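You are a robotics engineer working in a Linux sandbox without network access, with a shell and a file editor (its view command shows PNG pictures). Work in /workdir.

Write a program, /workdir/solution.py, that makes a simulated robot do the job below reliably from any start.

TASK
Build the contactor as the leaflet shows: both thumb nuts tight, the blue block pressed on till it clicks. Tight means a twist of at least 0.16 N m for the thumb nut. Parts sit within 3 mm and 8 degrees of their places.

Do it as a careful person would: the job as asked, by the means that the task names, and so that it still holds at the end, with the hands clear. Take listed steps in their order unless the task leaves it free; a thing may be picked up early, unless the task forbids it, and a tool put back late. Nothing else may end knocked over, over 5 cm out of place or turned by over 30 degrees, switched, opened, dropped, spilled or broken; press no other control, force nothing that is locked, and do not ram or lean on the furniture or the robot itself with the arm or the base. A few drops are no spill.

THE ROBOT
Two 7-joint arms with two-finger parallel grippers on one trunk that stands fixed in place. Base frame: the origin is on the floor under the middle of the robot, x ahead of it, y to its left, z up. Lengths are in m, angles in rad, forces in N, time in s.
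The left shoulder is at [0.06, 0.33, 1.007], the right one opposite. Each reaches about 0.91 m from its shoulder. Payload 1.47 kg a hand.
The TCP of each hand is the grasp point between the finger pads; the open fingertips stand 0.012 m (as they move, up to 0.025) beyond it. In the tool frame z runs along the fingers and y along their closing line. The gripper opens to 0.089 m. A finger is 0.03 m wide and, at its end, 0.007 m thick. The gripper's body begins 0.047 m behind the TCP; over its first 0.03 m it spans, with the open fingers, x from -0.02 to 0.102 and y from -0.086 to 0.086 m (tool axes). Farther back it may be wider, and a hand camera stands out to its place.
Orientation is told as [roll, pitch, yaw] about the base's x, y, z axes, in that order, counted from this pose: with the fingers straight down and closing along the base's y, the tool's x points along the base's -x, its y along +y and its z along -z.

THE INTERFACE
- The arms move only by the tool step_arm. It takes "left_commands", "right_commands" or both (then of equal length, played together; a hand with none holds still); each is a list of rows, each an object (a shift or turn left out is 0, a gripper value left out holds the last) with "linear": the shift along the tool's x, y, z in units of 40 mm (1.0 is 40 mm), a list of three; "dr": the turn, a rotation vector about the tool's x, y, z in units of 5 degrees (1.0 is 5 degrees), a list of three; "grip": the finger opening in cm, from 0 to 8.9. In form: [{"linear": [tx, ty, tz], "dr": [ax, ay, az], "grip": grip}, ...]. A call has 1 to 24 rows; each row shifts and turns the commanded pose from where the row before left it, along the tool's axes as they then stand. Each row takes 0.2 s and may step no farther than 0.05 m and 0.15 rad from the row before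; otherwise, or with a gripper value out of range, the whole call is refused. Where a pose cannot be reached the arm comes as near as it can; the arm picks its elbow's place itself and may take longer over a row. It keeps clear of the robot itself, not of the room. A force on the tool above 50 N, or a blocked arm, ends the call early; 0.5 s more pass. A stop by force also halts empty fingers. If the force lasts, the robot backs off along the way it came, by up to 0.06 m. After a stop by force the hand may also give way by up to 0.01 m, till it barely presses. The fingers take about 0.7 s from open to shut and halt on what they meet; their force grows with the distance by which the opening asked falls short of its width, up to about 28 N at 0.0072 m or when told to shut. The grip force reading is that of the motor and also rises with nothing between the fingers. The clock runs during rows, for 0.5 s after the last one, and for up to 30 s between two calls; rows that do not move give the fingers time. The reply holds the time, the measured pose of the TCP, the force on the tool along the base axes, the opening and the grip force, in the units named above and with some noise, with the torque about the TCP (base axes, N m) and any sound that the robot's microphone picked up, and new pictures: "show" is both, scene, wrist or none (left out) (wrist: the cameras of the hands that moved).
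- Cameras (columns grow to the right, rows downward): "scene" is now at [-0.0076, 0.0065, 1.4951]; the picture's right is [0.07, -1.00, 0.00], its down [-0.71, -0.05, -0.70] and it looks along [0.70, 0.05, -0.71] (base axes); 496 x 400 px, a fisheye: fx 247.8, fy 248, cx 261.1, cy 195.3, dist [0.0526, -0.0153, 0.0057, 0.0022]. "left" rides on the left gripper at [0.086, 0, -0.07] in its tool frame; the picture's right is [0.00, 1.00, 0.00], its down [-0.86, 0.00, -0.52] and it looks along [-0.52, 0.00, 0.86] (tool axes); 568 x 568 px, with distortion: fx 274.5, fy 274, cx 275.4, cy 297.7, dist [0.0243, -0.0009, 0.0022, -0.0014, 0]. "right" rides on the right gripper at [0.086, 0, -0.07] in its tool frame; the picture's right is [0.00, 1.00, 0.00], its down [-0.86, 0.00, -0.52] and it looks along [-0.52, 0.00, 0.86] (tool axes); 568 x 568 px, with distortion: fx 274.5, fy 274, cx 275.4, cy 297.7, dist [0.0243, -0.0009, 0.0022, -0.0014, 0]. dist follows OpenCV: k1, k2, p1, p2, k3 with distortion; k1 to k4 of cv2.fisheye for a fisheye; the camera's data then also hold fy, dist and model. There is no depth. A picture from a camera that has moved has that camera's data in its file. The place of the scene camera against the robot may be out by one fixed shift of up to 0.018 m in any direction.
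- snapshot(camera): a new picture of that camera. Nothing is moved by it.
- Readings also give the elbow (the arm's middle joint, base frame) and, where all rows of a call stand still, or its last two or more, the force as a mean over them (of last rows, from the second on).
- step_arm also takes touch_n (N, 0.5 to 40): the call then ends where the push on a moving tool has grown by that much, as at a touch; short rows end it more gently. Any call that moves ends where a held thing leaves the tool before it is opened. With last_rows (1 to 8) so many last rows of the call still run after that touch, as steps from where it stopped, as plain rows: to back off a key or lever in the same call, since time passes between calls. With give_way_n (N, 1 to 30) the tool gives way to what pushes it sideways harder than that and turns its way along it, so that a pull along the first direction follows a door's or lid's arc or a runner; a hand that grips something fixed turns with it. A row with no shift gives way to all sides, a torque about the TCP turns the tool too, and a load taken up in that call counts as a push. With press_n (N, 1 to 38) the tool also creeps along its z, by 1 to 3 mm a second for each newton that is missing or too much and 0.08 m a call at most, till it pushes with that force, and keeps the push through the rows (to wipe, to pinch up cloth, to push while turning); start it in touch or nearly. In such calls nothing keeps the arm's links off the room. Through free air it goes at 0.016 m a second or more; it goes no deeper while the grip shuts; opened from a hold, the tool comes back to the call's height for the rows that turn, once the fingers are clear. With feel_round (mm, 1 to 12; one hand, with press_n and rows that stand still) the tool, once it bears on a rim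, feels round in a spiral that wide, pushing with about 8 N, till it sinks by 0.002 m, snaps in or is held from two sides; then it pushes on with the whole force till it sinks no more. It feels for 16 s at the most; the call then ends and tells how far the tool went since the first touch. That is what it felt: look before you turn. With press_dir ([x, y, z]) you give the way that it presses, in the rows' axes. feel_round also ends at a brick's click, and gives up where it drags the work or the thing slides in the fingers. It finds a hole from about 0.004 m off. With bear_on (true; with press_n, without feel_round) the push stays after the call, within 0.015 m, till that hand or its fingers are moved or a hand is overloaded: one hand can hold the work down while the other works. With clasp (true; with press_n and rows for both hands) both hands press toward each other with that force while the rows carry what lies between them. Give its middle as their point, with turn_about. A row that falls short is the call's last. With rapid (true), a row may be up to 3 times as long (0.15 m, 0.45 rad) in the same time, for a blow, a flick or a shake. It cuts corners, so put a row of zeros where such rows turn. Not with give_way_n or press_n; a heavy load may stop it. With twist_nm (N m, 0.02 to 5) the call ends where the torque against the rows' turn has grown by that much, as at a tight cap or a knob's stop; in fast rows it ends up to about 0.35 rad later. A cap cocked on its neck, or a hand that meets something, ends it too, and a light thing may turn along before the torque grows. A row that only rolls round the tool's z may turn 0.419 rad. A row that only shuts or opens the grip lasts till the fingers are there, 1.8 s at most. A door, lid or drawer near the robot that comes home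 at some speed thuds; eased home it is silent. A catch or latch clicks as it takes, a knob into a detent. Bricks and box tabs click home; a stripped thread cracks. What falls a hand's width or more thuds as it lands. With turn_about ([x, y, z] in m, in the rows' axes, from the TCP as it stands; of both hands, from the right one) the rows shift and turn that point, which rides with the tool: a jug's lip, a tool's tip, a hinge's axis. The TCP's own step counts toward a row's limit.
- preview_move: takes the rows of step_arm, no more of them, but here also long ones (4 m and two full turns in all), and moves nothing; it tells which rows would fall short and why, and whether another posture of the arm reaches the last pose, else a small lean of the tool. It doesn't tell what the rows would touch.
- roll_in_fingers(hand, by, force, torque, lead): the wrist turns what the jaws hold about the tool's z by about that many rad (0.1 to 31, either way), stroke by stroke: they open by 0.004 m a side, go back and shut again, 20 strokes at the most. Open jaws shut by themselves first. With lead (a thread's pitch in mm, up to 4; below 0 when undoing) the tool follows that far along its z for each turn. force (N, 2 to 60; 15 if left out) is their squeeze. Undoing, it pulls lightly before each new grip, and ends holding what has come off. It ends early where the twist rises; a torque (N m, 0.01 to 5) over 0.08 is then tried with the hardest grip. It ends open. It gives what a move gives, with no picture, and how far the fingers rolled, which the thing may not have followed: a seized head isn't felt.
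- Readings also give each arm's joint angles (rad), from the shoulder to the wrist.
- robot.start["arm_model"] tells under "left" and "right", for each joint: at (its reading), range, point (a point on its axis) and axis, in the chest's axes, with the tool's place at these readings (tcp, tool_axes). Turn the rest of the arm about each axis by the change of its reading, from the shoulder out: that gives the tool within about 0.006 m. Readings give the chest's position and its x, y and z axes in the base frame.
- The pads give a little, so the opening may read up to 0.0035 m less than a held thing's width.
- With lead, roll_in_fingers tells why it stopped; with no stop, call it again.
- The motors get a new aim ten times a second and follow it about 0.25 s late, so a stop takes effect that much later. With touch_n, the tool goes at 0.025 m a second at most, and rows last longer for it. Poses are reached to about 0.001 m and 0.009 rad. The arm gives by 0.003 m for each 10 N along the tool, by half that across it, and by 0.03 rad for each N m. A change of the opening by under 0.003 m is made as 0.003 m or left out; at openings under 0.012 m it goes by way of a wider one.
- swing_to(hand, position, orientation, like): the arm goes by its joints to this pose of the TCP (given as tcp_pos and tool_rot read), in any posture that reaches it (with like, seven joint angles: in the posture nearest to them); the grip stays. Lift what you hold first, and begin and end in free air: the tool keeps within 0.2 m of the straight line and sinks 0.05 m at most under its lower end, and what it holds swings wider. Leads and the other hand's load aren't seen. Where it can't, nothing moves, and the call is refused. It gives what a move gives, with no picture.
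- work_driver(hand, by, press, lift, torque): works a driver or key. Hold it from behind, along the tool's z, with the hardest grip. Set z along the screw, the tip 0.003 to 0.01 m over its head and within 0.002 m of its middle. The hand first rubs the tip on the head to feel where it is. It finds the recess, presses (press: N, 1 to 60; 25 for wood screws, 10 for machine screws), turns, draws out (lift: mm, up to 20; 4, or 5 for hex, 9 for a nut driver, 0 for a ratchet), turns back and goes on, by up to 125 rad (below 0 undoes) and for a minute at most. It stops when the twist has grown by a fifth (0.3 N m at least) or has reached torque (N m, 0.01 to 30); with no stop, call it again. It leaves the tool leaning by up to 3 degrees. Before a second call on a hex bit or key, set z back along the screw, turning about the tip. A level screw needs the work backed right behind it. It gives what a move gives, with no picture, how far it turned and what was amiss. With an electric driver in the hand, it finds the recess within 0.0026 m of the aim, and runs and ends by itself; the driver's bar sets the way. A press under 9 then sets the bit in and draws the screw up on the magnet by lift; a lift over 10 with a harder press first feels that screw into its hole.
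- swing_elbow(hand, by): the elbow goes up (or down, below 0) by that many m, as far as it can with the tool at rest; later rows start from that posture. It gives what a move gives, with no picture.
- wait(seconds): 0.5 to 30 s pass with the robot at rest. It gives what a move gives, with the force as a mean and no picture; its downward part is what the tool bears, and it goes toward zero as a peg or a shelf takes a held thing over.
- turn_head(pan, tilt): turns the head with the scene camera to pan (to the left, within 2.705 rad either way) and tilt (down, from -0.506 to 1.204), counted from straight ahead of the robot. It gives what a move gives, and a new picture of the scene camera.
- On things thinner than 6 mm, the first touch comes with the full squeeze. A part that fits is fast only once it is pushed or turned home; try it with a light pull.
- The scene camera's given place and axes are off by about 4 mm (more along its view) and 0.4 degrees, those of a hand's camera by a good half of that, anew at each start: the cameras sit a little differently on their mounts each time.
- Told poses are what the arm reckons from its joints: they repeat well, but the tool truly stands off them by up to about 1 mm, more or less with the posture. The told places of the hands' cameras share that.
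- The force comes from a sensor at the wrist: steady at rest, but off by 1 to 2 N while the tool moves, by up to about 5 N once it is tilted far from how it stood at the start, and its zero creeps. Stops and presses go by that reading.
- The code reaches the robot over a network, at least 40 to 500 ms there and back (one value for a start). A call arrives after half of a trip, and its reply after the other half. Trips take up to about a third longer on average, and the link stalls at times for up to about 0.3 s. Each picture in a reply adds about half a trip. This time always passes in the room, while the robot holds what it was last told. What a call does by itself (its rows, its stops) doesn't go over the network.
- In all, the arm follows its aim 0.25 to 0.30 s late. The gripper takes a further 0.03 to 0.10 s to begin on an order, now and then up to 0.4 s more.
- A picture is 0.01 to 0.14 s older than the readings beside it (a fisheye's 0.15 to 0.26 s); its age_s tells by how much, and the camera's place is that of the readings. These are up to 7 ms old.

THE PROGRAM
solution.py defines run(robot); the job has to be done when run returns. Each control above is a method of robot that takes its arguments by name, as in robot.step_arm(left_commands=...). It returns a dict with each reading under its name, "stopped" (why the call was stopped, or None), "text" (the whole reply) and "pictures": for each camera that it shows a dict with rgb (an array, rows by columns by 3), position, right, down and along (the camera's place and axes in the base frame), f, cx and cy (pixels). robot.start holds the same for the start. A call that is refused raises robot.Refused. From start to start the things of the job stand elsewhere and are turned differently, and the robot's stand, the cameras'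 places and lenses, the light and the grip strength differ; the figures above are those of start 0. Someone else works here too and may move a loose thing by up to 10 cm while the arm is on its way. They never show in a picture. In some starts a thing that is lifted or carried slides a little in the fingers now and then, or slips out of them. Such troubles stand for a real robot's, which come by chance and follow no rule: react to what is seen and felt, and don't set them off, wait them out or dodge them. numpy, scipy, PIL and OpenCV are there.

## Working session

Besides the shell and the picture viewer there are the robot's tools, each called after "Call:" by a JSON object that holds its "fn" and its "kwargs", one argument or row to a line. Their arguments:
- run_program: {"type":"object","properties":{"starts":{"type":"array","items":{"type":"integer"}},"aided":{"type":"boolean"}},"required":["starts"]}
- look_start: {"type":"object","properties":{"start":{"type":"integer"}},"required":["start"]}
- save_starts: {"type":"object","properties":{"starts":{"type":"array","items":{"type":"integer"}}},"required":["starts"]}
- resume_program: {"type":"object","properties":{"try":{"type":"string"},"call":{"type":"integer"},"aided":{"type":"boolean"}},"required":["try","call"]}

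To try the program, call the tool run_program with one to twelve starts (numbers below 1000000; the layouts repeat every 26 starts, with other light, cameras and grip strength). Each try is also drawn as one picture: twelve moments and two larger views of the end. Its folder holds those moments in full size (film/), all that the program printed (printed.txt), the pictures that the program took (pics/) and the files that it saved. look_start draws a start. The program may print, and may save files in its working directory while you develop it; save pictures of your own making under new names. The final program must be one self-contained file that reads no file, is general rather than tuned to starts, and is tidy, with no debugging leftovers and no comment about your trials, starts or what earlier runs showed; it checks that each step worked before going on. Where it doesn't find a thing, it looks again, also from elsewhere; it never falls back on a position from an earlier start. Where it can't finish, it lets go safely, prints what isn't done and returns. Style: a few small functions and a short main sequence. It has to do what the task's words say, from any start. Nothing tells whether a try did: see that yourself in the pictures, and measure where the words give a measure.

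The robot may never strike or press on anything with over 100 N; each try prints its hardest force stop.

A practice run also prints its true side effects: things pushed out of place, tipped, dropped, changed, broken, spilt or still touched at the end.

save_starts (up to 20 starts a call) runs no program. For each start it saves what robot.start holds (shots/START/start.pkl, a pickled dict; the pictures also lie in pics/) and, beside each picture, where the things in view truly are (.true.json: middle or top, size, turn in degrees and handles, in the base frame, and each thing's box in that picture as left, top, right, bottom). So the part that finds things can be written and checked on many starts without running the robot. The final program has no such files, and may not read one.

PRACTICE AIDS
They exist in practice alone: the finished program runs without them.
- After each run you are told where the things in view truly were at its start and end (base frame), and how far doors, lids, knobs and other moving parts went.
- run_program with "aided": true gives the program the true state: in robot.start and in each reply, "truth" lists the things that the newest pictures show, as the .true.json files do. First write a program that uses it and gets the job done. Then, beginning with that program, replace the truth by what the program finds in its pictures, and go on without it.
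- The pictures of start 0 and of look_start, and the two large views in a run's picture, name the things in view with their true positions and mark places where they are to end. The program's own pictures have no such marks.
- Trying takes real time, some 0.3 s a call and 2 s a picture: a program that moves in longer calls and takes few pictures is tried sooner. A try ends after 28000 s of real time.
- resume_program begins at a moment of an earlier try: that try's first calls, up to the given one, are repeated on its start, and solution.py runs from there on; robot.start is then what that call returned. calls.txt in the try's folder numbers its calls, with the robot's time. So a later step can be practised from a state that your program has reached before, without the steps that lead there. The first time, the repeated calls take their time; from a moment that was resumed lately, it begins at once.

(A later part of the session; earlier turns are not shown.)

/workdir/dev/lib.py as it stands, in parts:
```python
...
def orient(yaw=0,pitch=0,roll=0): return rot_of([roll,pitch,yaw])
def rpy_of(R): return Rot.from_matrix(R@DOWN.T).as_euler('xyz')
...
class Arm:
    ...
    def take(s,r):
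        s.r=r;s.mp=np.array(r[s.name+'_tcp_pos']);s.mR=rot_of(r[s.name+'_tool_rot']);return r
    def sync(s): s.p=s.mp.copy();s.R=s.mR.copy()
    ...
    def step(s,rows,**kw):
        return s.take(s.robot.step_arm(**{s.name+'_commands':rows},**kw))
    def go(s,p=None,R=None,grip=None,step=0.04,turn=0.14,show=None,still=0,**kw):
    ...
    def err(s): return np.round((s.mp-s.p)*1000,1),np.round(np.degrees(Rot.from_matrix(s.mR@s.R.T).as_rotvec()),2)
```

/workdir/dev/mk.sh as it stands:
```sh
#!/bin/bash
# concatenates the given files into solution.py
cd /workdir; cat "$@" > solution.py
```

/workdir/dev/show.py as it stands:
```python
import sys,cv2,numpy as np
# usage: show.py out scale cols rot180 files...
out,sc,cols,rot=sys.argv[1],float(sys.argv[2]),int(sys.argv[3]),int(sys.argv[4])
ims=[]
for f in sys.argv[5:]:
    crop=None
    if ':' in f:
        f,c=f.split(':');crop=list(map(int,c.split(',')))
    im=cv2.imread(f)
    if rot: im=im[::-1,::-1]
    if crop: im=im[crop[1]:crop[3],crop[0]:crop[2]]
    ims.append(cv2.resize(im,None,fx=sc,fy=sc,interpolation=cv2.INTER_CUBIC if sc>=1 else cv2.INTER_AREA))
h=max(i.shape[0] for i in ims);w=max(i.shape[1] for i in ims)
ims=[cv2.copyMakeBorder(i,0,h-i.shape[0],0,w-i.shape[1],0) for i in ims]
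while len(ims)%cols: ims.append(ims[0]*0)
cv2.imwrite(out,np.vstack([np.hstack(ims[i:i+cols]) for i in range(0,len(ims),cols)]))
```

View /workdir/pics/a.png

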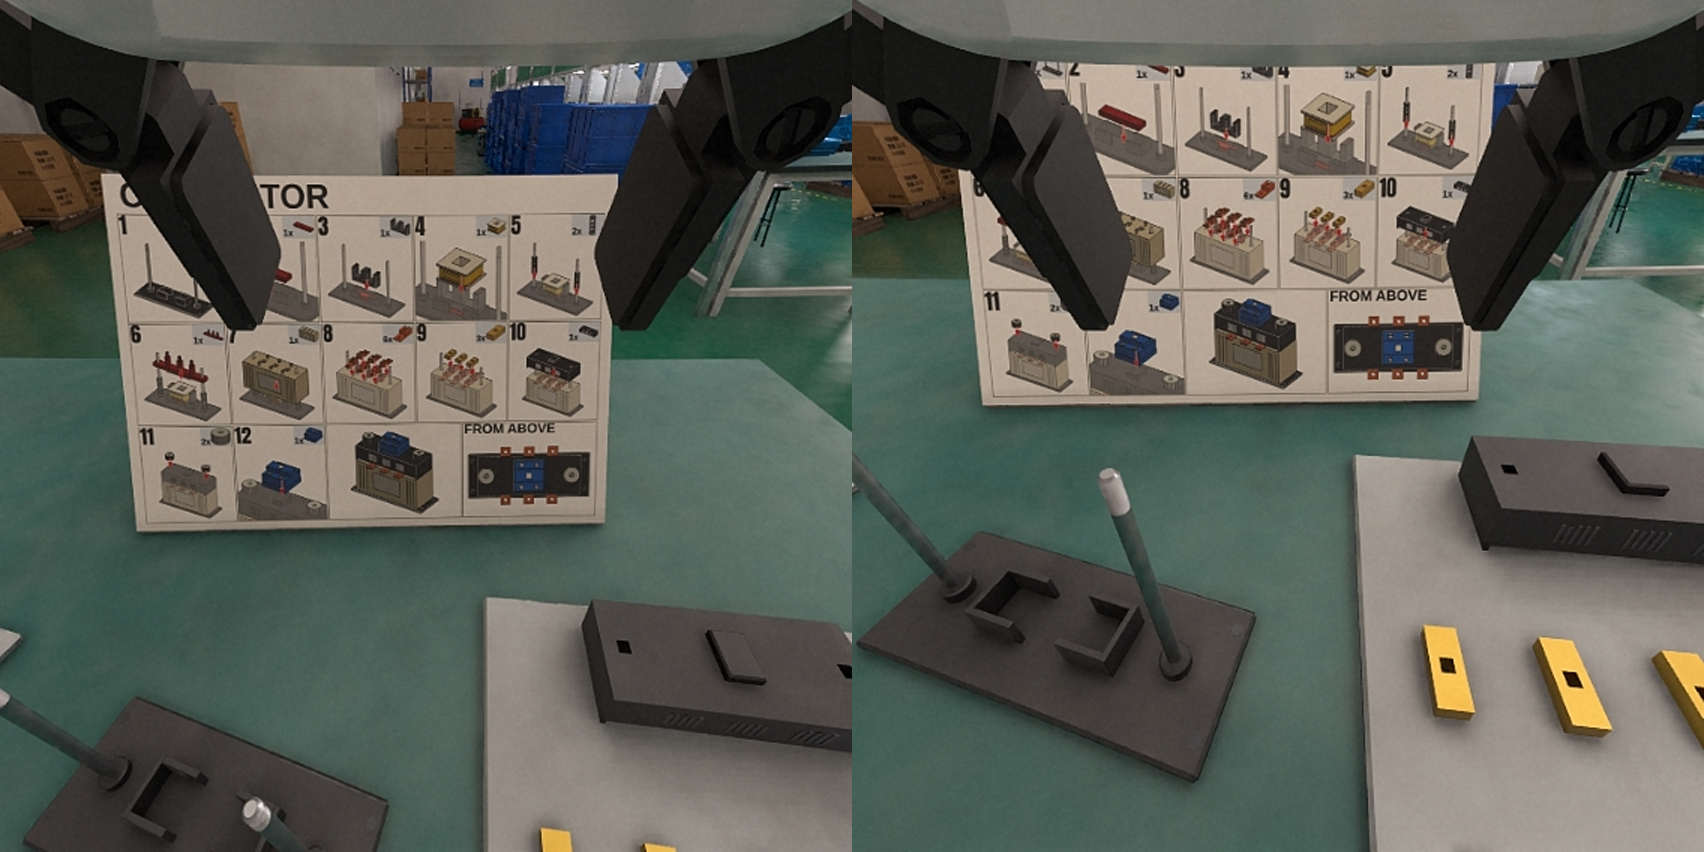

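```bash
cd /workdir; cat > dev/kin.py <<'E'
class Kin:
    def __init__(s,start,name):
        m=start['arm_model'][name]
        s.at=np.array(m['at']);s.lim=np.array(m['range']);s.pt=np.array(m['point'])+np.array(start['chest position'])
        s.ax=np.array(m['axis']);s.ax/=np.linalg.norm(s.ax,axis=1)[:,None]
        s.tcp=np.array(m['tcp'])+np.array(start['chest position']);s.R0=Rot.from_matrix(np.array(m['tool_axes']).T).as_matrix()
    def fk(s,q,jac=False):
        R=np.eye(3);t=np.zeros(3);A=[];P=[]
        Rs=Rot.from_rotvec(s.ax*(np.array(q)-s.at)[:,None]).as_matrix()
        for i in range(7):
            A.append(R@s.ax[i]);P.append(R@s.pt[i]+t)
            t=t+R@(s.pt[i]-Rs[i]@s.pt[i]);R=R@Rs[i]
        p=R@s.tcp+t
        if not jac: return p,R@s.R0
        A=np.array(A);P=np.array(P)
        return p,R@s.R0,np.c_[np.cross(A,p-P),A].T,P
    def ik(s,p,R,q,it=200):
        q=np.array(q,float)
        for _ in range(it):
            a,B,J,_p=s.fk(q,True)
            e=np.r_[p-a,Rot.from_matrix(R@B.T).as_rotvec()]
            if np.abs(e).max()<1e-5:break
            dq=J.T@np.linalg.solve(J@J.T+1e-4*np.eye(6),e)
            dq*=min(1,0.2/np.abs(dq).max())
            q=np.clip(q+dq,s.lim[:,0],s.lim[:,1])
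        return q,np.abs(e).max()
E
cat > dev/t2.py <<'E'
exec(open('dev/lib.py').read());exec(open('dev/kin.py').read())
np.set_printoptions(precision=4,suppress=True)
d=pickle.load(open(f'shots/0/start.pkl','rb'))
for n in('left','right'):
    k=Kin(d,n)
    p,R,J,P=k.fk(np.zeros(7),True);print(p,R,P,J[3:].T,sep='\n')
k=Kin(d,'right')
p,R,J,P=k.fk([-0.415, 0.634, 0.415, 1.489, -0.311, 0.675, -3.06],True);print(p,np.linalg.norm(P[4]-P[0]))
for t in (0,10,20,25,30,35,40,45):
    R=orient(0,-np.radians(t))@Rot.from_euler('z',np.pi).as_matrix()
    for z in (.76,.88):
      for y in (-0.3,0):
        best=None
        q=[0,0.5,0,1.5,0,1,0]
        for x in np.arange(.6,1,.005):
            q,e=k.ik(np.array([x,y,z]),R,q)
            if e>1e-4:break
            best=(round(x,3),q)
        print(t,z,y,best)
for s in range(26):
    d=pickle.load(open(f'shots/{s}/start.pkl','rb'));print(d['left_joint angles'],d['right_joint angles'])
E
python3 dev/t2.py
```

```text
[-0.0409  0.3299  1.8892]
[[-1.     -0.     -0.0001]
 [ 0.     -1.      0.    ]
 [-0.0001  0.      1.    ]]
[[ 0.0601  0.33    1.0069]
 [ 0.0601  0.33    1.0069]
 [ 0.0601  0.33    1.2999]
 [ 0.1126  0.33    1.2999]
 [ 0.035   0.33    1.6425]
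 [ 0.035   0.33    1.6425]
 [-0.0409  0.3299  1.7394]]
[[ 0.      0.     -1.    ]
 [-0.      1.      0.    ]
 [ 0.     -0.     -1.    ]
 [ 0.0001  1.      0.    ]
 [ 0.0001  0.0001 -1.    ]
 [ 0.0001  1.      0.    ]
 [ 0.0001 -0.     -1.    ]]
[-0.0409 -0.3301  1.8891]
[[-1.     -0.0001 -0.0001]
 [ 0.0001 -1.      0.    ]
 [-0.0001  0.      1.    ]]
[[ 0.0601 -0.33    1.0069]
 [ 0.0601 -0.33    1.0069]
 [ 0.0601 -0.33    1.2999]
 [ 0.1126 -0.33    1.2999]
 [ 0.0352 -0.33    1.6423]
 [ 0.0352 -0.33    1.6423]
 [-0.0408 -0.3301  1.7393]]
[[ 0.      0.      1.    ]
 [-0.0001  1.      0.    ]
 [-0.0001  0.      1.    ]
 [-0.      1.     -0.    ]
 [-0.     -0.      1.    ]
 [ 0.      1.     -0.    ]
 [-0.0001  0.      1.    ]]
[ 0.7667 -0.391   0.9202] 0.5555771644841988
0 0.76 -0.3 (np.float64(0.78), array([ 0.0391,  1.269 ,  0.0077,  0.63  , -0.0077,  1.2428,  0.044 ]))
0 0.76 0 (np.float64(0.705), array([ 0.4542,  1.3586,  0.0793,  0.4656, -0.08  ,  1.3189,  0.491 ]))
0 0.88 -0.3 (np.float64(0.77), array([ 0.0397,  1.1017,  0.0083,  0.5937, -0.0074,  1.4464,  0.0445]))
0 0.88 0 (np.float64(0.69), array([ 0.4532,  1.1139,  0.0975,  0.5737, -0.088 ,  1.4565,  0.5065]))
10 0.76 -0.3 (np.float64(0.825), array([ 0.0398,  1.3675,  0.0055,  0.4962, -0.0139,  1.1036,  0.0457]))
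10 0.76 0 (np.float64(0.745), array([ 0.4575,  1.3375,  0.0457,  0.5474, -0.1371,  1.1041,  0.5172]))
10 0.88 -0.3 (np.float64(0.815), array([ 0.0397,  1.1342,  0.0071,  0.5831, -0.0144,  1.2501,  0.0456]))
10 0.88 0 (np.float64(0.735), array([ 0.4573,  1.1397,  0.0715,  0.5693, -0.1519,  1.2812,  0.5147]))
20 0.76 -0.3 (np.float64(0.86), array([ 0.0387,  1.3561,  0.0062,  0.586 , -0.0257,  0.8509,  0.0526]))
20 0.76 0 (np.float64(0.78), array([ 0.4654,  1.3318,  0.001 ,  0.6195, -0.2007,  0.886 ,  0.569 ]))
20 0.88 -0.3 (np.float64(0.855), array([ 0.0385,  1.1465,  0.0085,  0.6289, -0.0254,  1.0177,  0.0503]))
20 0.88 0 (np.float64(0.775), array([ 0.4569,  1.142 ,  0.0487,  0.6268, -0.2283,  1.0694,  0.5498]))
25 0.76 -0.3 (np.float64(0.875), array([ 0.0376,  1.3577,  0.0074,  0.6245, -0.0349,  0.7237,  0.0588]))
25 0.76 0 (np.float64(0.8), array([ 0.4676,  1.4134, -0.0239,  0.5056, -0.2266,  0.8421,  0.5874]))
25 0.88 -0.3 (np.float64(0.875), array([ 0.0368,  1.1852,  0.0128,  0.599 , -0.0354,  0.9217,  0.0543]))
25 0.88 0 (np.float64(0.795), array([ 0.4561,  1.171 ,  0.0382,  0.611 , -0.2723,  0.9808,  0.5728]))
30 0.76 -0.3 (np.float64(0.89), array([ 0.0363,  1.3903,  0.0094,  0.6096, -0.0465,  0.619 ,  0.0663]))
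30 0.76 0 (np.float64(0.815), array([ 0.4717,  1.4383, -0.0572,  0.5002, -0.2591,  0.749 ,  0.6274]))
30 0.88 -0.3 (np.float64(0.895), array([ 0.034 ,  1.2698,  0.0245,  0.4888, -0.0539,  0.8603,  0.0594]))
30 0.88 0 (np.float64(0.815), array([ 0.4546,  1.2269,  0.0291,  0.5494, -0.3186,  0.9112,  0.5961]))
35 0.76 -0.3 (np.float64(0.905), array([ 0.036 ,  1.4687,  0.0095,  0.5131, -0.0554,  0.5499,  0.0723]))
35 0.76 0 (np.float64(0.825), array([ 0.4851,  1.4054, -0.1078,  0.6048, -0.3023,  0.6075,  0.6999]))
35 0.88 -0.3 (np.float64(0.91), array([ 0.0229,  1.2764,  0.0591,  0.526 , -0.1039,  0.7305,  0.078 ]))
35 0.88 0 (np.float64(0.83), array([ 0.4514,  1.2294,  0.0186,  0.5872, -0.3827,  0.7994,  0.6476]))
40 0.76 -0.3 (np.float64(0.915), array([ 0.0382,  1.4906, -0.0027,  0.5258, -0.0538,  0.4282,  0.08  ]))
40 0.76 0 (np.float64(0.84), array([ 0.4839,  1.525 , -0.1699,  0.4319, -0.2942,  0.5883,  0.7257]))
40 0.88 -0.3 (np.float64(0.925), array([ 0.0263,  1.3734,  0.0607,  0.3991, -0.1127,  0.6731,  0.0794]))
40 0.88 0 (np.float64(0.845), array([ 0.4479,  1.2649,  0.008 ,  0.5665, -0.4514,  0.7138,  0.7013]))
45 0.76 -0.3 (np.float64(0.92), array([ 0.0431,  1.4684, -0.0224,  0.6246, -0.0501,  0.2644,  0.0931]))
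45 0.76 0 (np.float64(0.845), array([ 0.5273,  1.4629, -0.2893,  0.6057, -0.3049,  0.4175,  0.835 ]))
45 0.88 -0.3 (np.float64(0.935), array([ 0.0129,  1.3316,  0.0822,  0.5321, -0.167 ,  0.4966,  0.1137]))
45 0.88 0 (np.float64(0.86), array([ 0.4451,  1.3606, -0.0023,  0.4384, -0.5068,  0.6732,  0.7362]))
[0.585, -0.206, 0.082, 1.925, 0.017, 1.422, -2.478] [1.374, -0.6, -0.77, 2.054, -0.403, 1.55, -2.429]
[0.759, -0.297, -0.117, 2.019, -0.035, 1.419, -2.489] [-0.293, -0.311, -0.536, 2.14, -0.162, 1.276, 2.381]
[0.738, -0.251, -0.077, 1.965, -0.019, 1.426, -2.475] [1.379, -0.253, -1.122, 2.072, -0.244, 1.192, -2.782]
[0.506, -0.045, 0.052, 1.854, 0.002, 1.333, -2.583] [1.398, -0.606, -0.78, 2.042, -0.412, 1.559, -2.423]
[0.695, -0.239, -0.031, 2.018, -0.009, 1.363, -2.475] [1.278, -0.791, -0.695, 2.149, -0.473, 1.642, -2.431]
[0.764, -0.297, -0.12, 2.056, -0.037, 1.382, -2.487] [1.288, -0.771, -0.71, 2.162, -0.473, 1.607, -2.426]
[0.255, 0.002, 0.077, 1.986, 0.0, 1.154, -2.808] [1.22, -0.637, -1.002, 2.204, -0.539, 1.353, -2.691]
[0.75, -0.274, -0.098, 2.058, -0.026, 1.356, -2.478] [1.299, -0.714, -0.733, 2.169, -0.456, 1.546, -2.431]
[0.555, -0.106, -0.047, 2.054, -0.005, 1.194, -2.63] [1.237, -0.323, -0.92, 2.089, -0.267, 1.262, -2.714]
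[0.504, -0.042, 0.056, 1.892, 0.002, 1.29, -2.583] [1.372, -0.611, -0.768, 2.065, -0.41, 1.546, -2.431]
[0.559, -0.112, -0.045, 1.981, -0.005, 1.272, -2.627] [1.332, -0.675, -0.78, 2.203, -0.459, 1.468, -2.417]
[0.696, -0.222, -0.024, 1.977, -0.005, 1.386, -2.468] [1.339, -0.674, -0.75, 2.114, -0.44, 1.559, -2.426]
[1.065, -0.391, -0.387, 2.084, -0.145, 1.424, -2.416] [1.288, -0.721, -0.719, 2.15, -0.45, 1.576, -2.438]
[0.808, -0.162, -0.307, 2.054, -0.052, 1.243, -2.621] [1.346, -0.668, -0.744, 2.082, -0.436, 1.583, -2.429]
[0.834, -0.197, -0.335, 1.96, -0.066, 1.368, -2.625] [1.379, -0.613, -0.819, 2.185, -0.44, 1.419, -2.412]
[0.559, -0.105, -0.045, 2.023, -0.005, 1.222, -2.625] [-0.187, -0.328, -0.597, 2.108, -0.188, 1.312, 2.433]
[0.499, -0.033, 0.059, 1.963, 0.002, 1.211, -2.583] [1.374, -0.602, -0.785, 2.107, -0.415, 1.492, -2.426]
[0.654, -0.202, 0.023, 1.927, 0.005, 1.414, -2.464] [1.318, -0.716, -0.726, 2.117, -0.452, 1.599, -2.428]
[0.332, 0.016, 0.136, 1.983, -0.003, 1.143, -2.672] [1.354, -0.428, -1.087, 2.15, -0.4, 1.229, -2.695]
[0.757, -0.284, -0.108, 2.063, -0.031, 1.36, -2.484] [1.393, -0.559, -0.792, 2.054, -0.387, 1.506, -2.431]
[1.056, -0.342, -0.368, 2.039, -0.122, 1.426, -2.417] [1.326, -0.173, -1.044, 2.056, -0.161, 1.178, -2.791]
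[0.48, -0.098, 0.04, 1.929, 0.003, 1.309, -2.623] [1.299, -0.754, -0.709, 2.129, -0.464, 1.625, -2.428]
[0.698, -0.166, -0.22, 2.128, -0.04, 1.176, -2.644] [1.325, -0.684, -0.766, 2.185, -0.454, 1.494, -2.421]
[0.705, -0.115, -0.204, 2.124, -0.026, 1.131, -2.628] [1.335, -0.408, -1.148, 2.061, -0.387, 1.279, -2.805]
[0.084, 0.143, 0.431, 1.796, -0.065, 1.215, -2.608] [1.44, -0.635, -0.859, 2.009, -0.466, 1.58, -2.457]
[0.482, -0.072, 0.054, 1.976, 0.003, 1.236, -2.609] [1.333, -0.668, -0.777, 2.187, -0.454, 1.477, -2.419]
```

```bash
cd /workdir; cat >> dev/lib.py <<'E'
def Rz(a): return Rot.from_euler('z',a,degrees=True).as_matrix()
def Ry(a): return Rot.from_euler('y',a,degrees=True).as_matrix()
def Rx(a): return Rot.from_euler('x',a,degrees=True).as_matrix()
def tool(head=0,tilt=0,roll=0): return Rz(head)@Rx(roll)@Ry(-tilt)@np.diag([1.,-1,-1])
CAM=np.array([0.086,0,-0.07]); CAMDIR=np.array([-0.5167,0,0.8562])
np.set_printoptions(precision=4,suppress=True,linewidth=150)
def swing(A,p,R,like):
    r=A.take(A.robot.swing_to(hand=A.name,position=list(map(float,p)),orientation=rpy_of(R).tolist(),like=list(map(float,like))));A.p=np.array(p,float);A.R=R;return r
def view(A,target,dist,head,tilt,roll=0):
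    R=tool(head,tilt,roll);p=np.array(target)-R@(CAMDIR*dist+CAM)
    r=A.go(p,R,show='wrist',still=1)
    e=A.err()
    if np.abs(e[0]).max()>2 or np.abs(e[1]).max()>1 or r['stopped']:
        print('short',target,e,r['stopped']);A.sync()
    return r['pictures'][A.name]
E
cat dev/kin.py >> dev/lib.py
cat > dev/e2.py <<'E'

def run(robot):
    L=Arm(robot,'left');R=Arm(robot,'right')
    r=swing(L,[0.55,0.38,1.0],tool(0,25),[0,0,0,2,0,1,0]);print(L.err(),r['left_joint angles'])
    r=swing(R,[0.55,-0.38,1.0],tool(0,25),[0,0,0,2,0,1,0]);print(R.err(),r['right_joint angles'])
    print(r['text'])
    view(L,[0.70,0.27,0.75],0.33,0,31)
    for t,d in (([0.60,0.196,0.75],0.17),([0.60,0.326,0.75],0.17),([0.69,0.326,0.75],0.18),([0.67,0.196,0.75],0.18),([0.744,0.231,0.75],0.2),([0.829,0.292,0.75],0.23)):
        view(L,t,d,0,31)
    view(L,[0.829,0.292,0.79],0.2,0,70)
    view(L,[0.744,0.231,0.77],0.17,0,70)
    view(L,[0.684,0.326,0.77],0.16,0,70)
    view(L,[0.60,0.326,0.76],0.16,0,70)
    view(L,[0.63,0.196,0.76],0.17,0,70)
    L.go([0.55,0.38,1.0],tool(0,25))
    view(R,[0.70,-0.25,0.75],0.33,0,31)
    for t,d in (([0.616,-0.21,0.75],0.15),([0.66,-0.35,0.75],0.16),([0.74,-0.33,0.75],0.18),([0.73,-0.21,0.75],0.16),([0.84,-0.223,0.75],0.19)):
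        view(R,t,d,0,31)
    view(R,[0.84,-0.223,0.77],0.17,0,70)
    view(R,[0.72,-0.34,0.76],0.17,0,70)
    view(R,[0.62,-0.21,0.76],0.15,0,70)
    view(R,[0.62,-0.21,0.76],0.15,70,60)
    R.go([0.6,-0.2,0.92],tool(0,31))
    view(R,[0.761,0,0.75],0.27,0,31)
    R.go([0.68,0,0.92])
    view(R,[0.761,0,0.75],0.16,0,31)
    view(R,[0.761,0,0.79],0.2,0,70)
    R.go([0.7,-0.057,0.90],tool(0,31))
    R.go([0.759,-0.057,0.90])
    r=R.go([0.759,-0.057,0.84],show='wrist',touch_n=5);print(r['stopped'])
    r=R.step([{'grip':0}],show='wrist');print(r['right_finger_gap'],r['right_wrist_force'])
    r=R.go(R.p+[0,0,0.02],touch_n=10,show='wrist',still=3);print(r['text'],[t for t in r['truth'] if 'base' in t['name']])
E
dev/mk.sh dev/lib.py dev/e2.py
```

```text
(no output)
```

Call:
{"fn": "run_program", "kwargs": {
  "starts": [3],
  "aided": true
}}

```text
start 3: the program ran to its end; ended at 75 s after 35 calls; force stops 0; side effects: contactor base is still touched; picture: runs/005_start3/film.png
truly, at the start (base frame, m): contactor base middle [0.761, 0.0, 0.804], turned -92.0 degrees; buffer pad middle [0.584, 0.196, 0.752], turned -90.0 degrees; magnet core middle [0.659, 0.196, 0.766], turned -90.0 degrees; contactor coil middle [0.599, 0.326, 0.76], turned -90.0 degrees; return spring middle [0.684, 0.351, 0.77], turned -90.0 degrees; return spring middle [0.684, 0.301, 0.77], turned -90.0 degrees; armature carrier middle [0.744, 0.231, 0.774], turned -90.0 degrees; contactor housing middle [0.829, 0.292, 0.788], turned -90.0 degrees; copper terminal middle [0.574, -0.16, 0.754], turned 90.0 degrees; copper terminal middle [0.658, -0.16, 0.754], turned -90.0 degrees; contact bridge middle [0.73, -0.16, 0.752], turned -90.0 degrees; copper terminal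 middle [0.574, -0.21, 0.754], turned 90.0 degrees; copper terminal middle [0.658, -0.21, 0.754], turned -90.0 degrees; contact bridge middle [0.73, -0.21, 0.752], turned -90.0 degrees; copper terminal middle [0.574, -0.26, 0.754], turned 90.0 degrees; copper terminal middle [0.658, -0.26, 0.754], turned -90.0 degrees
truly, at the end (base frame, m): contactor base middle [0.761, 0.004, 0.824], turned -92.0 degrees; buffer pad middle [0.597, 0.193, 0.752], turned -80.0 degrees; magnet core middle [0.56, 0.177, 0.757], turned -57.0 degrees; contactor coil middle [0.593, 0.345, 0.76], turned -90.0 degrees; return spring middle [0.684, 0.351, 0.77], turned -90.0 degrees; return spring middle [0.684, 0.301, 0.77], turned -90.0 degrees; armature carrier middle [0.744, 0.231, 0.774], turned -90.0 degrees; contactor housing middle [0.829, 0.291, 0.788], turned -90.0 degrees; copper terminal middle [0.658, -0.16, 0.754], turned -90.0 degrees; contact bridge middle [0.73, -0.16, 0.752], turned -90.0 degrees; copper terminal middle [0.658, -0.21, 0.754], turned -90.0 degrees; contact bridge middle [0.73, -0.21, 0.752], turned -90.0 degrees; copper terminal middle [0.658, -0.26, 0.754], turned -90.0 degrees; contact bridge middle [0.73, -0.26, 0.752], turned -90.0 degrees; arc cover middle [0.825, -0.27, 0.769], turned -90.0 degrees; auxiliary block middle [0.735, -0.35, 0.764], turned -90.0 degrees
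(array([-0.1,  0.2,  0.7]), array([0.1 , 0.02, 0.01])) [-0.344, -0.227, 0.222, 2.335, 0.171, 0.599, -0.237]
(array([ 0. , -0.3, -0.1]), array([-0.  , -0.04, -0.09])) [-0.363, -0.225, 0.239, 2.337, 0.182, 0.599, -0.244]
time_s: 6.7
left_tcp_pos: [0.5499, 0.3797, 1.0005]
left_tool_rot: [-0.004, 0.435, 3.138]
left_wrist_force: [-0.1, 0.5, -0.4]
left_moment: [-0.07, -0.03, -0.03]
left_finger_gap: 0.0888
left_grasp_force: 0.0
left_joint angles: [-0.342, -0.225, 0.222, 2.335, 0.171, 0.599, -0.239]
left_elbow: [0.0489, 0.3142, 1.304]
right_tcp_pos: [0.55, -0.3803, 0.9999]
right_tool_rot: [0.0, 0.437, 3.14]
right_wrist_force: [0.0, 0.4, 0.2]
right_moment: [-0.06, 0.02, -0.02]
right_finger_gap: 0.0888
right_grasp_force: 0.1
right_joint angles: [-0.363, -0.225, 0.239, 2.337, 0.182, 0.599, -0.244]
right_elbow: [0.0501, -0.3129, 1.304]
chest position: [0.0001, 0.0, 1.0071]
chest axes: [[1.0, 0.0, 0.0], [0.0, 1.0, 0.0], [0.0, 0.0, 1.0]]
head pan, tilt: [-0.375, 0.709]
short [0.684, 0.326, 0.77] (array([ 3. , -5.4,  7.3]), array([-1.31, -1.03, -0.37])) None
short [0.6, 0.326, 0.76] (array([-5.9,  3.4,  1. ]), array([-0.22,  0.5 , -0.5 ])) None
short [0.63, 0.196, 0.76] (array([ 3.5,  3.4, -9.6]), array([1.49, 0.86, 0.79])) None
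short [0.761, 0, 0.75] (array([-50.1, -81.4,   2.4]), array([ 0.25, -0.11, -0.06])) None
short [0.761, 0, 0.75] (array([-44.7, -75.6,  92.5]), array([ 0.  , -0.23,  1.01])) None
None
0.006 [-0.7, -0.6, -0.2]
time_s: 74.5
left_tcp_pos: [0.5491, 0.3788, 0.9993]
left_tool_rot: [-0.002, 0.444, 3.142]
left_wrist_force: [0.1, 0.6, -0.2]
left_mean force: [0.03, 0.56, -0.19]
left_moment: [-0.09, 0.02, -0.03]
left_finger_gap: 0.0888
left_grasp_force: 0.2
left_joint angles: [-0.756, -0.276, 0.618, 2.339, 0.368, 0.614, -0.379]
left_elbow: [0.0531, 0.2809, 1.3009]
right_tcp_pos: [0.759, -0.0573, 0.8599]
right_tool_rot: [0.005, 0.54, 3.14]
right_wrist_force: [0.0, 0.3, -1.9]
right_mean force: [-0.02, 0.26, -1.84]
right_moment: [-0.15, -0.01, -0.02]
right_finger_gap: 0.006
right_grasp_force: 27.1
right_joint angles: [0.393, 0.787, 0.012, 1.395, -0.461, 0.503, 0.756]
right_elbow: [0.2859, -0.236, 1.177]
right joints allow a turn about the tool's z of: [2.967, -4.014]
chest position: [0.0001, 0.0, 1.0071]
chest axes: [[1.0, 0.0, 0.0], [0.0, 1.0, 0.0], [0.0, 0.0, 1.0]]
head pan, tilt: [-0.375, 0.709] [{'name': 'contactor base', 'centre': [0.761, 0.004, 0.824], 'size': [0.176, 0.066, 0.128], 'yaw': -92.0, 'tilt': 0, 'foot_top_z': [0.759, 0.888]}]
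```

```bash
cd /workdir; P=runs/005_start3/pics; ls $P | grep png | tr '\n' ' '; F=($(ls $P/*left.png)); python3 dev/show.py pics/a.png 1 3 0 ${F[@]:1:9};  F=($(ls $P/*right.png)); python3 dev/show.py pics/b.png 1 3 0 ${F[@]:1:9}
```

```text
000_left.png 000_right.png 000_scene.png 004_left.png 005_left.png 006_left.png 008_left.png 009_left.png 010_left.png 011_left.png 013_left.png 014_left.png 015_left.png 017_left.png 018_left.png 021_right.png 022_right.png 023_right.png 025_right.png 026_right.png 027_right.png 028_right.png 030_right.png 031_right.png 032_right.png 035_right.png 038_right.png 039_right.png 043_right.png 044_right.png 046_right.png 
```

View /workdir/pics/a.png

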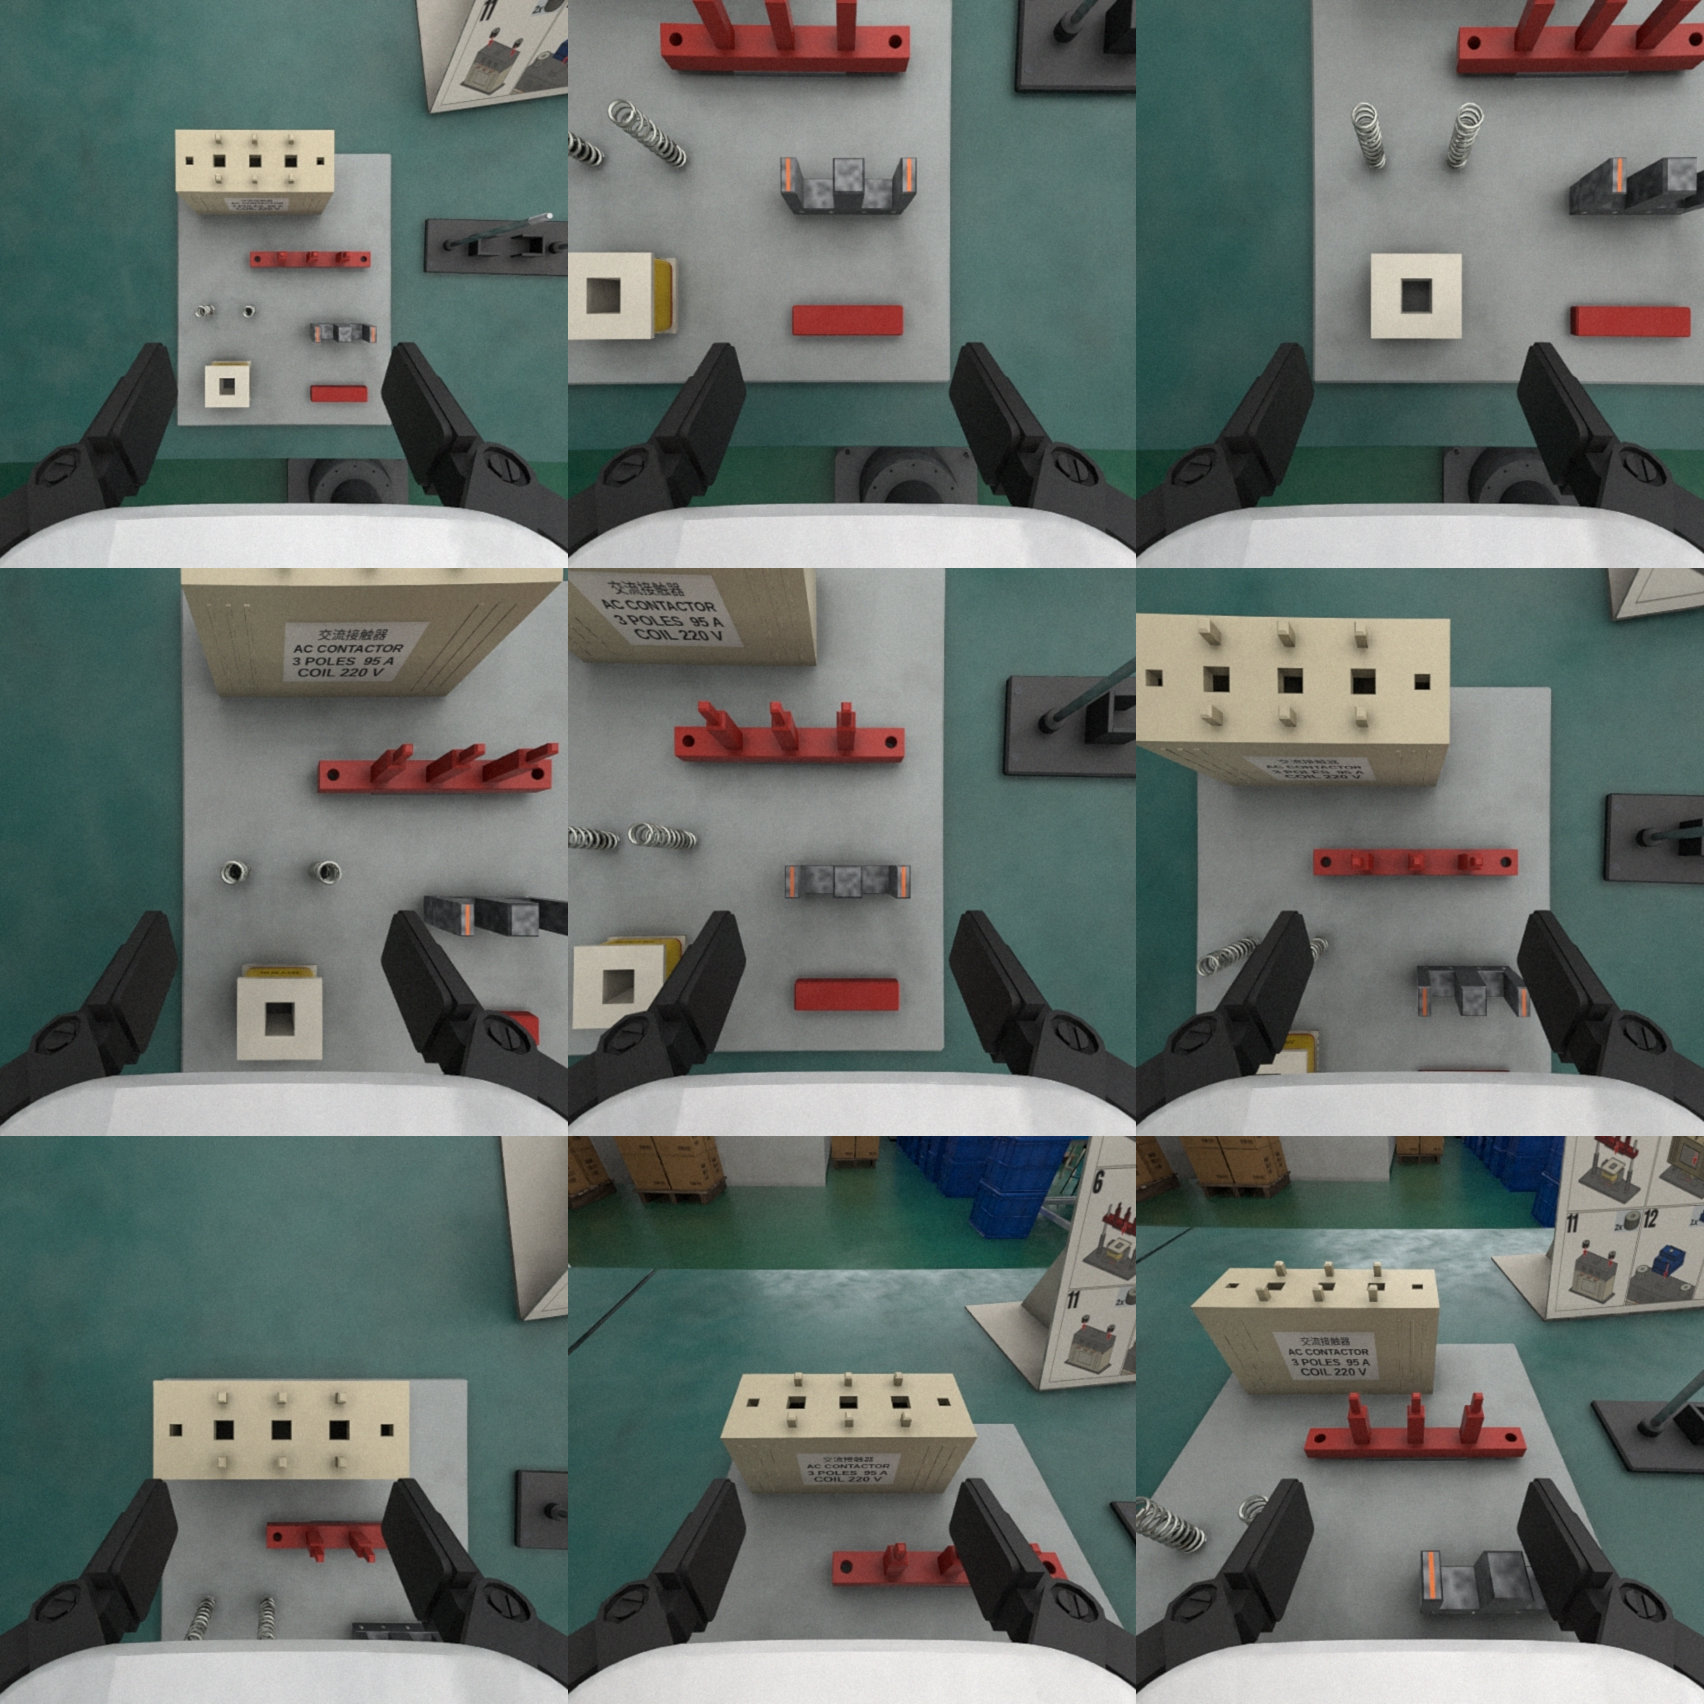

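View /workdir/pics/b.png

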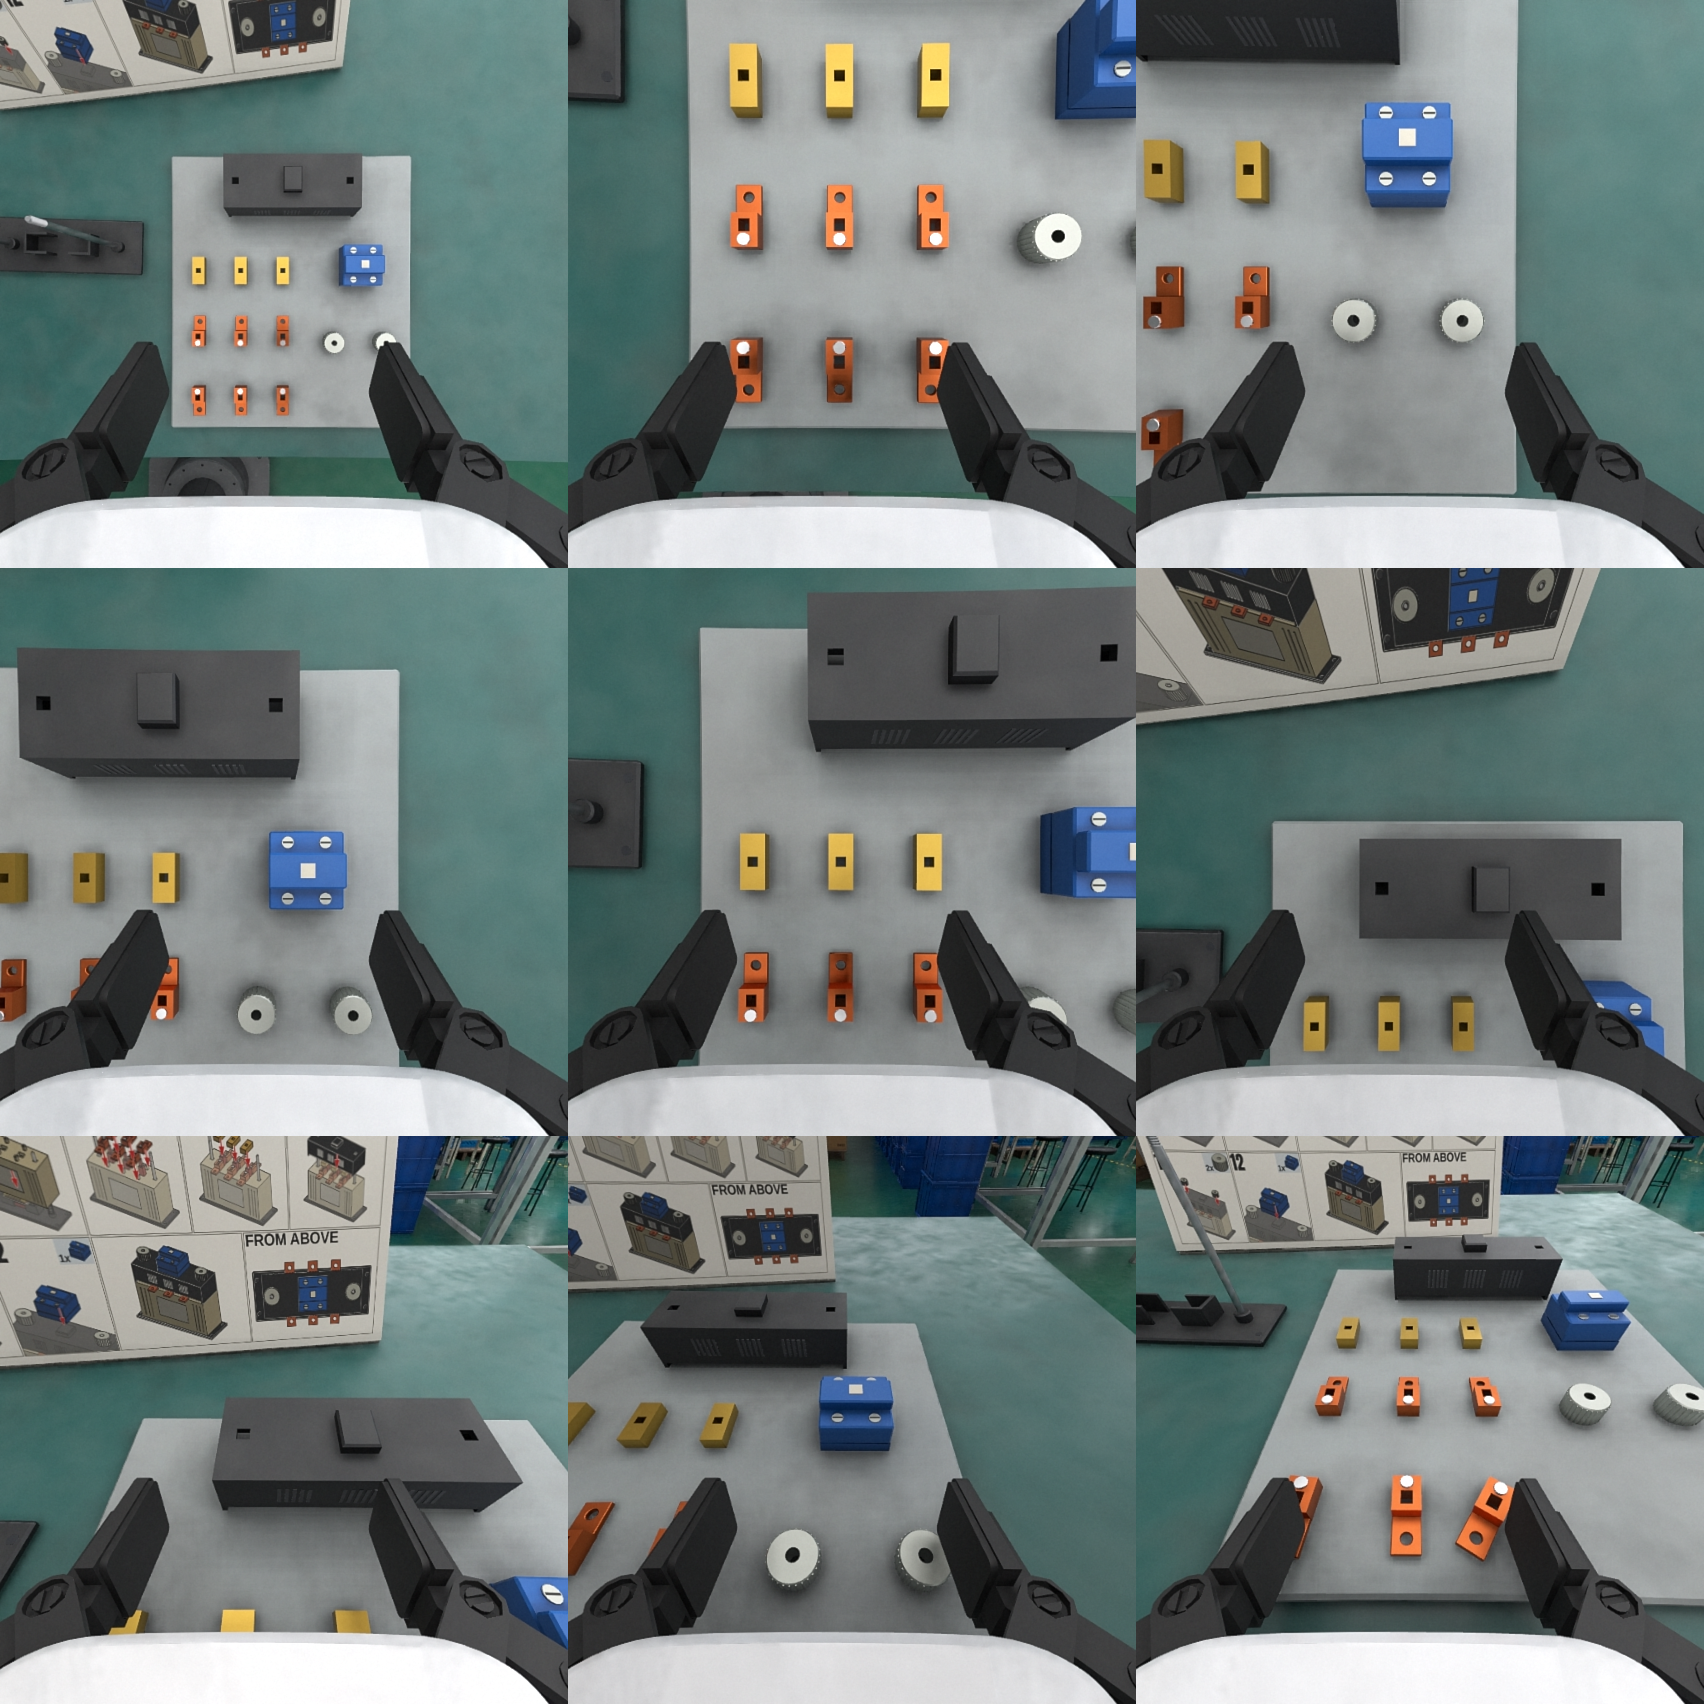

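```bash
cd /workdir
P=runs/005_start3/pics; python3 dev/show.py pics/a.png 3 3 0 $P/032_right.png:100,100,300,300 $P/032_right.png:240,160,440,360 $P/031_right.png:220,240,420,440 $P/014_left.png:180,130,380,330 $P/015_left.png:180,170,380,370 $P/039_right.png:180,170,380,370;  python3 dev/show.py pics/b.png 1 3 0 $P/039_right.png $P/043_right.png $P/044_right.png
```

```text
(no output)
```

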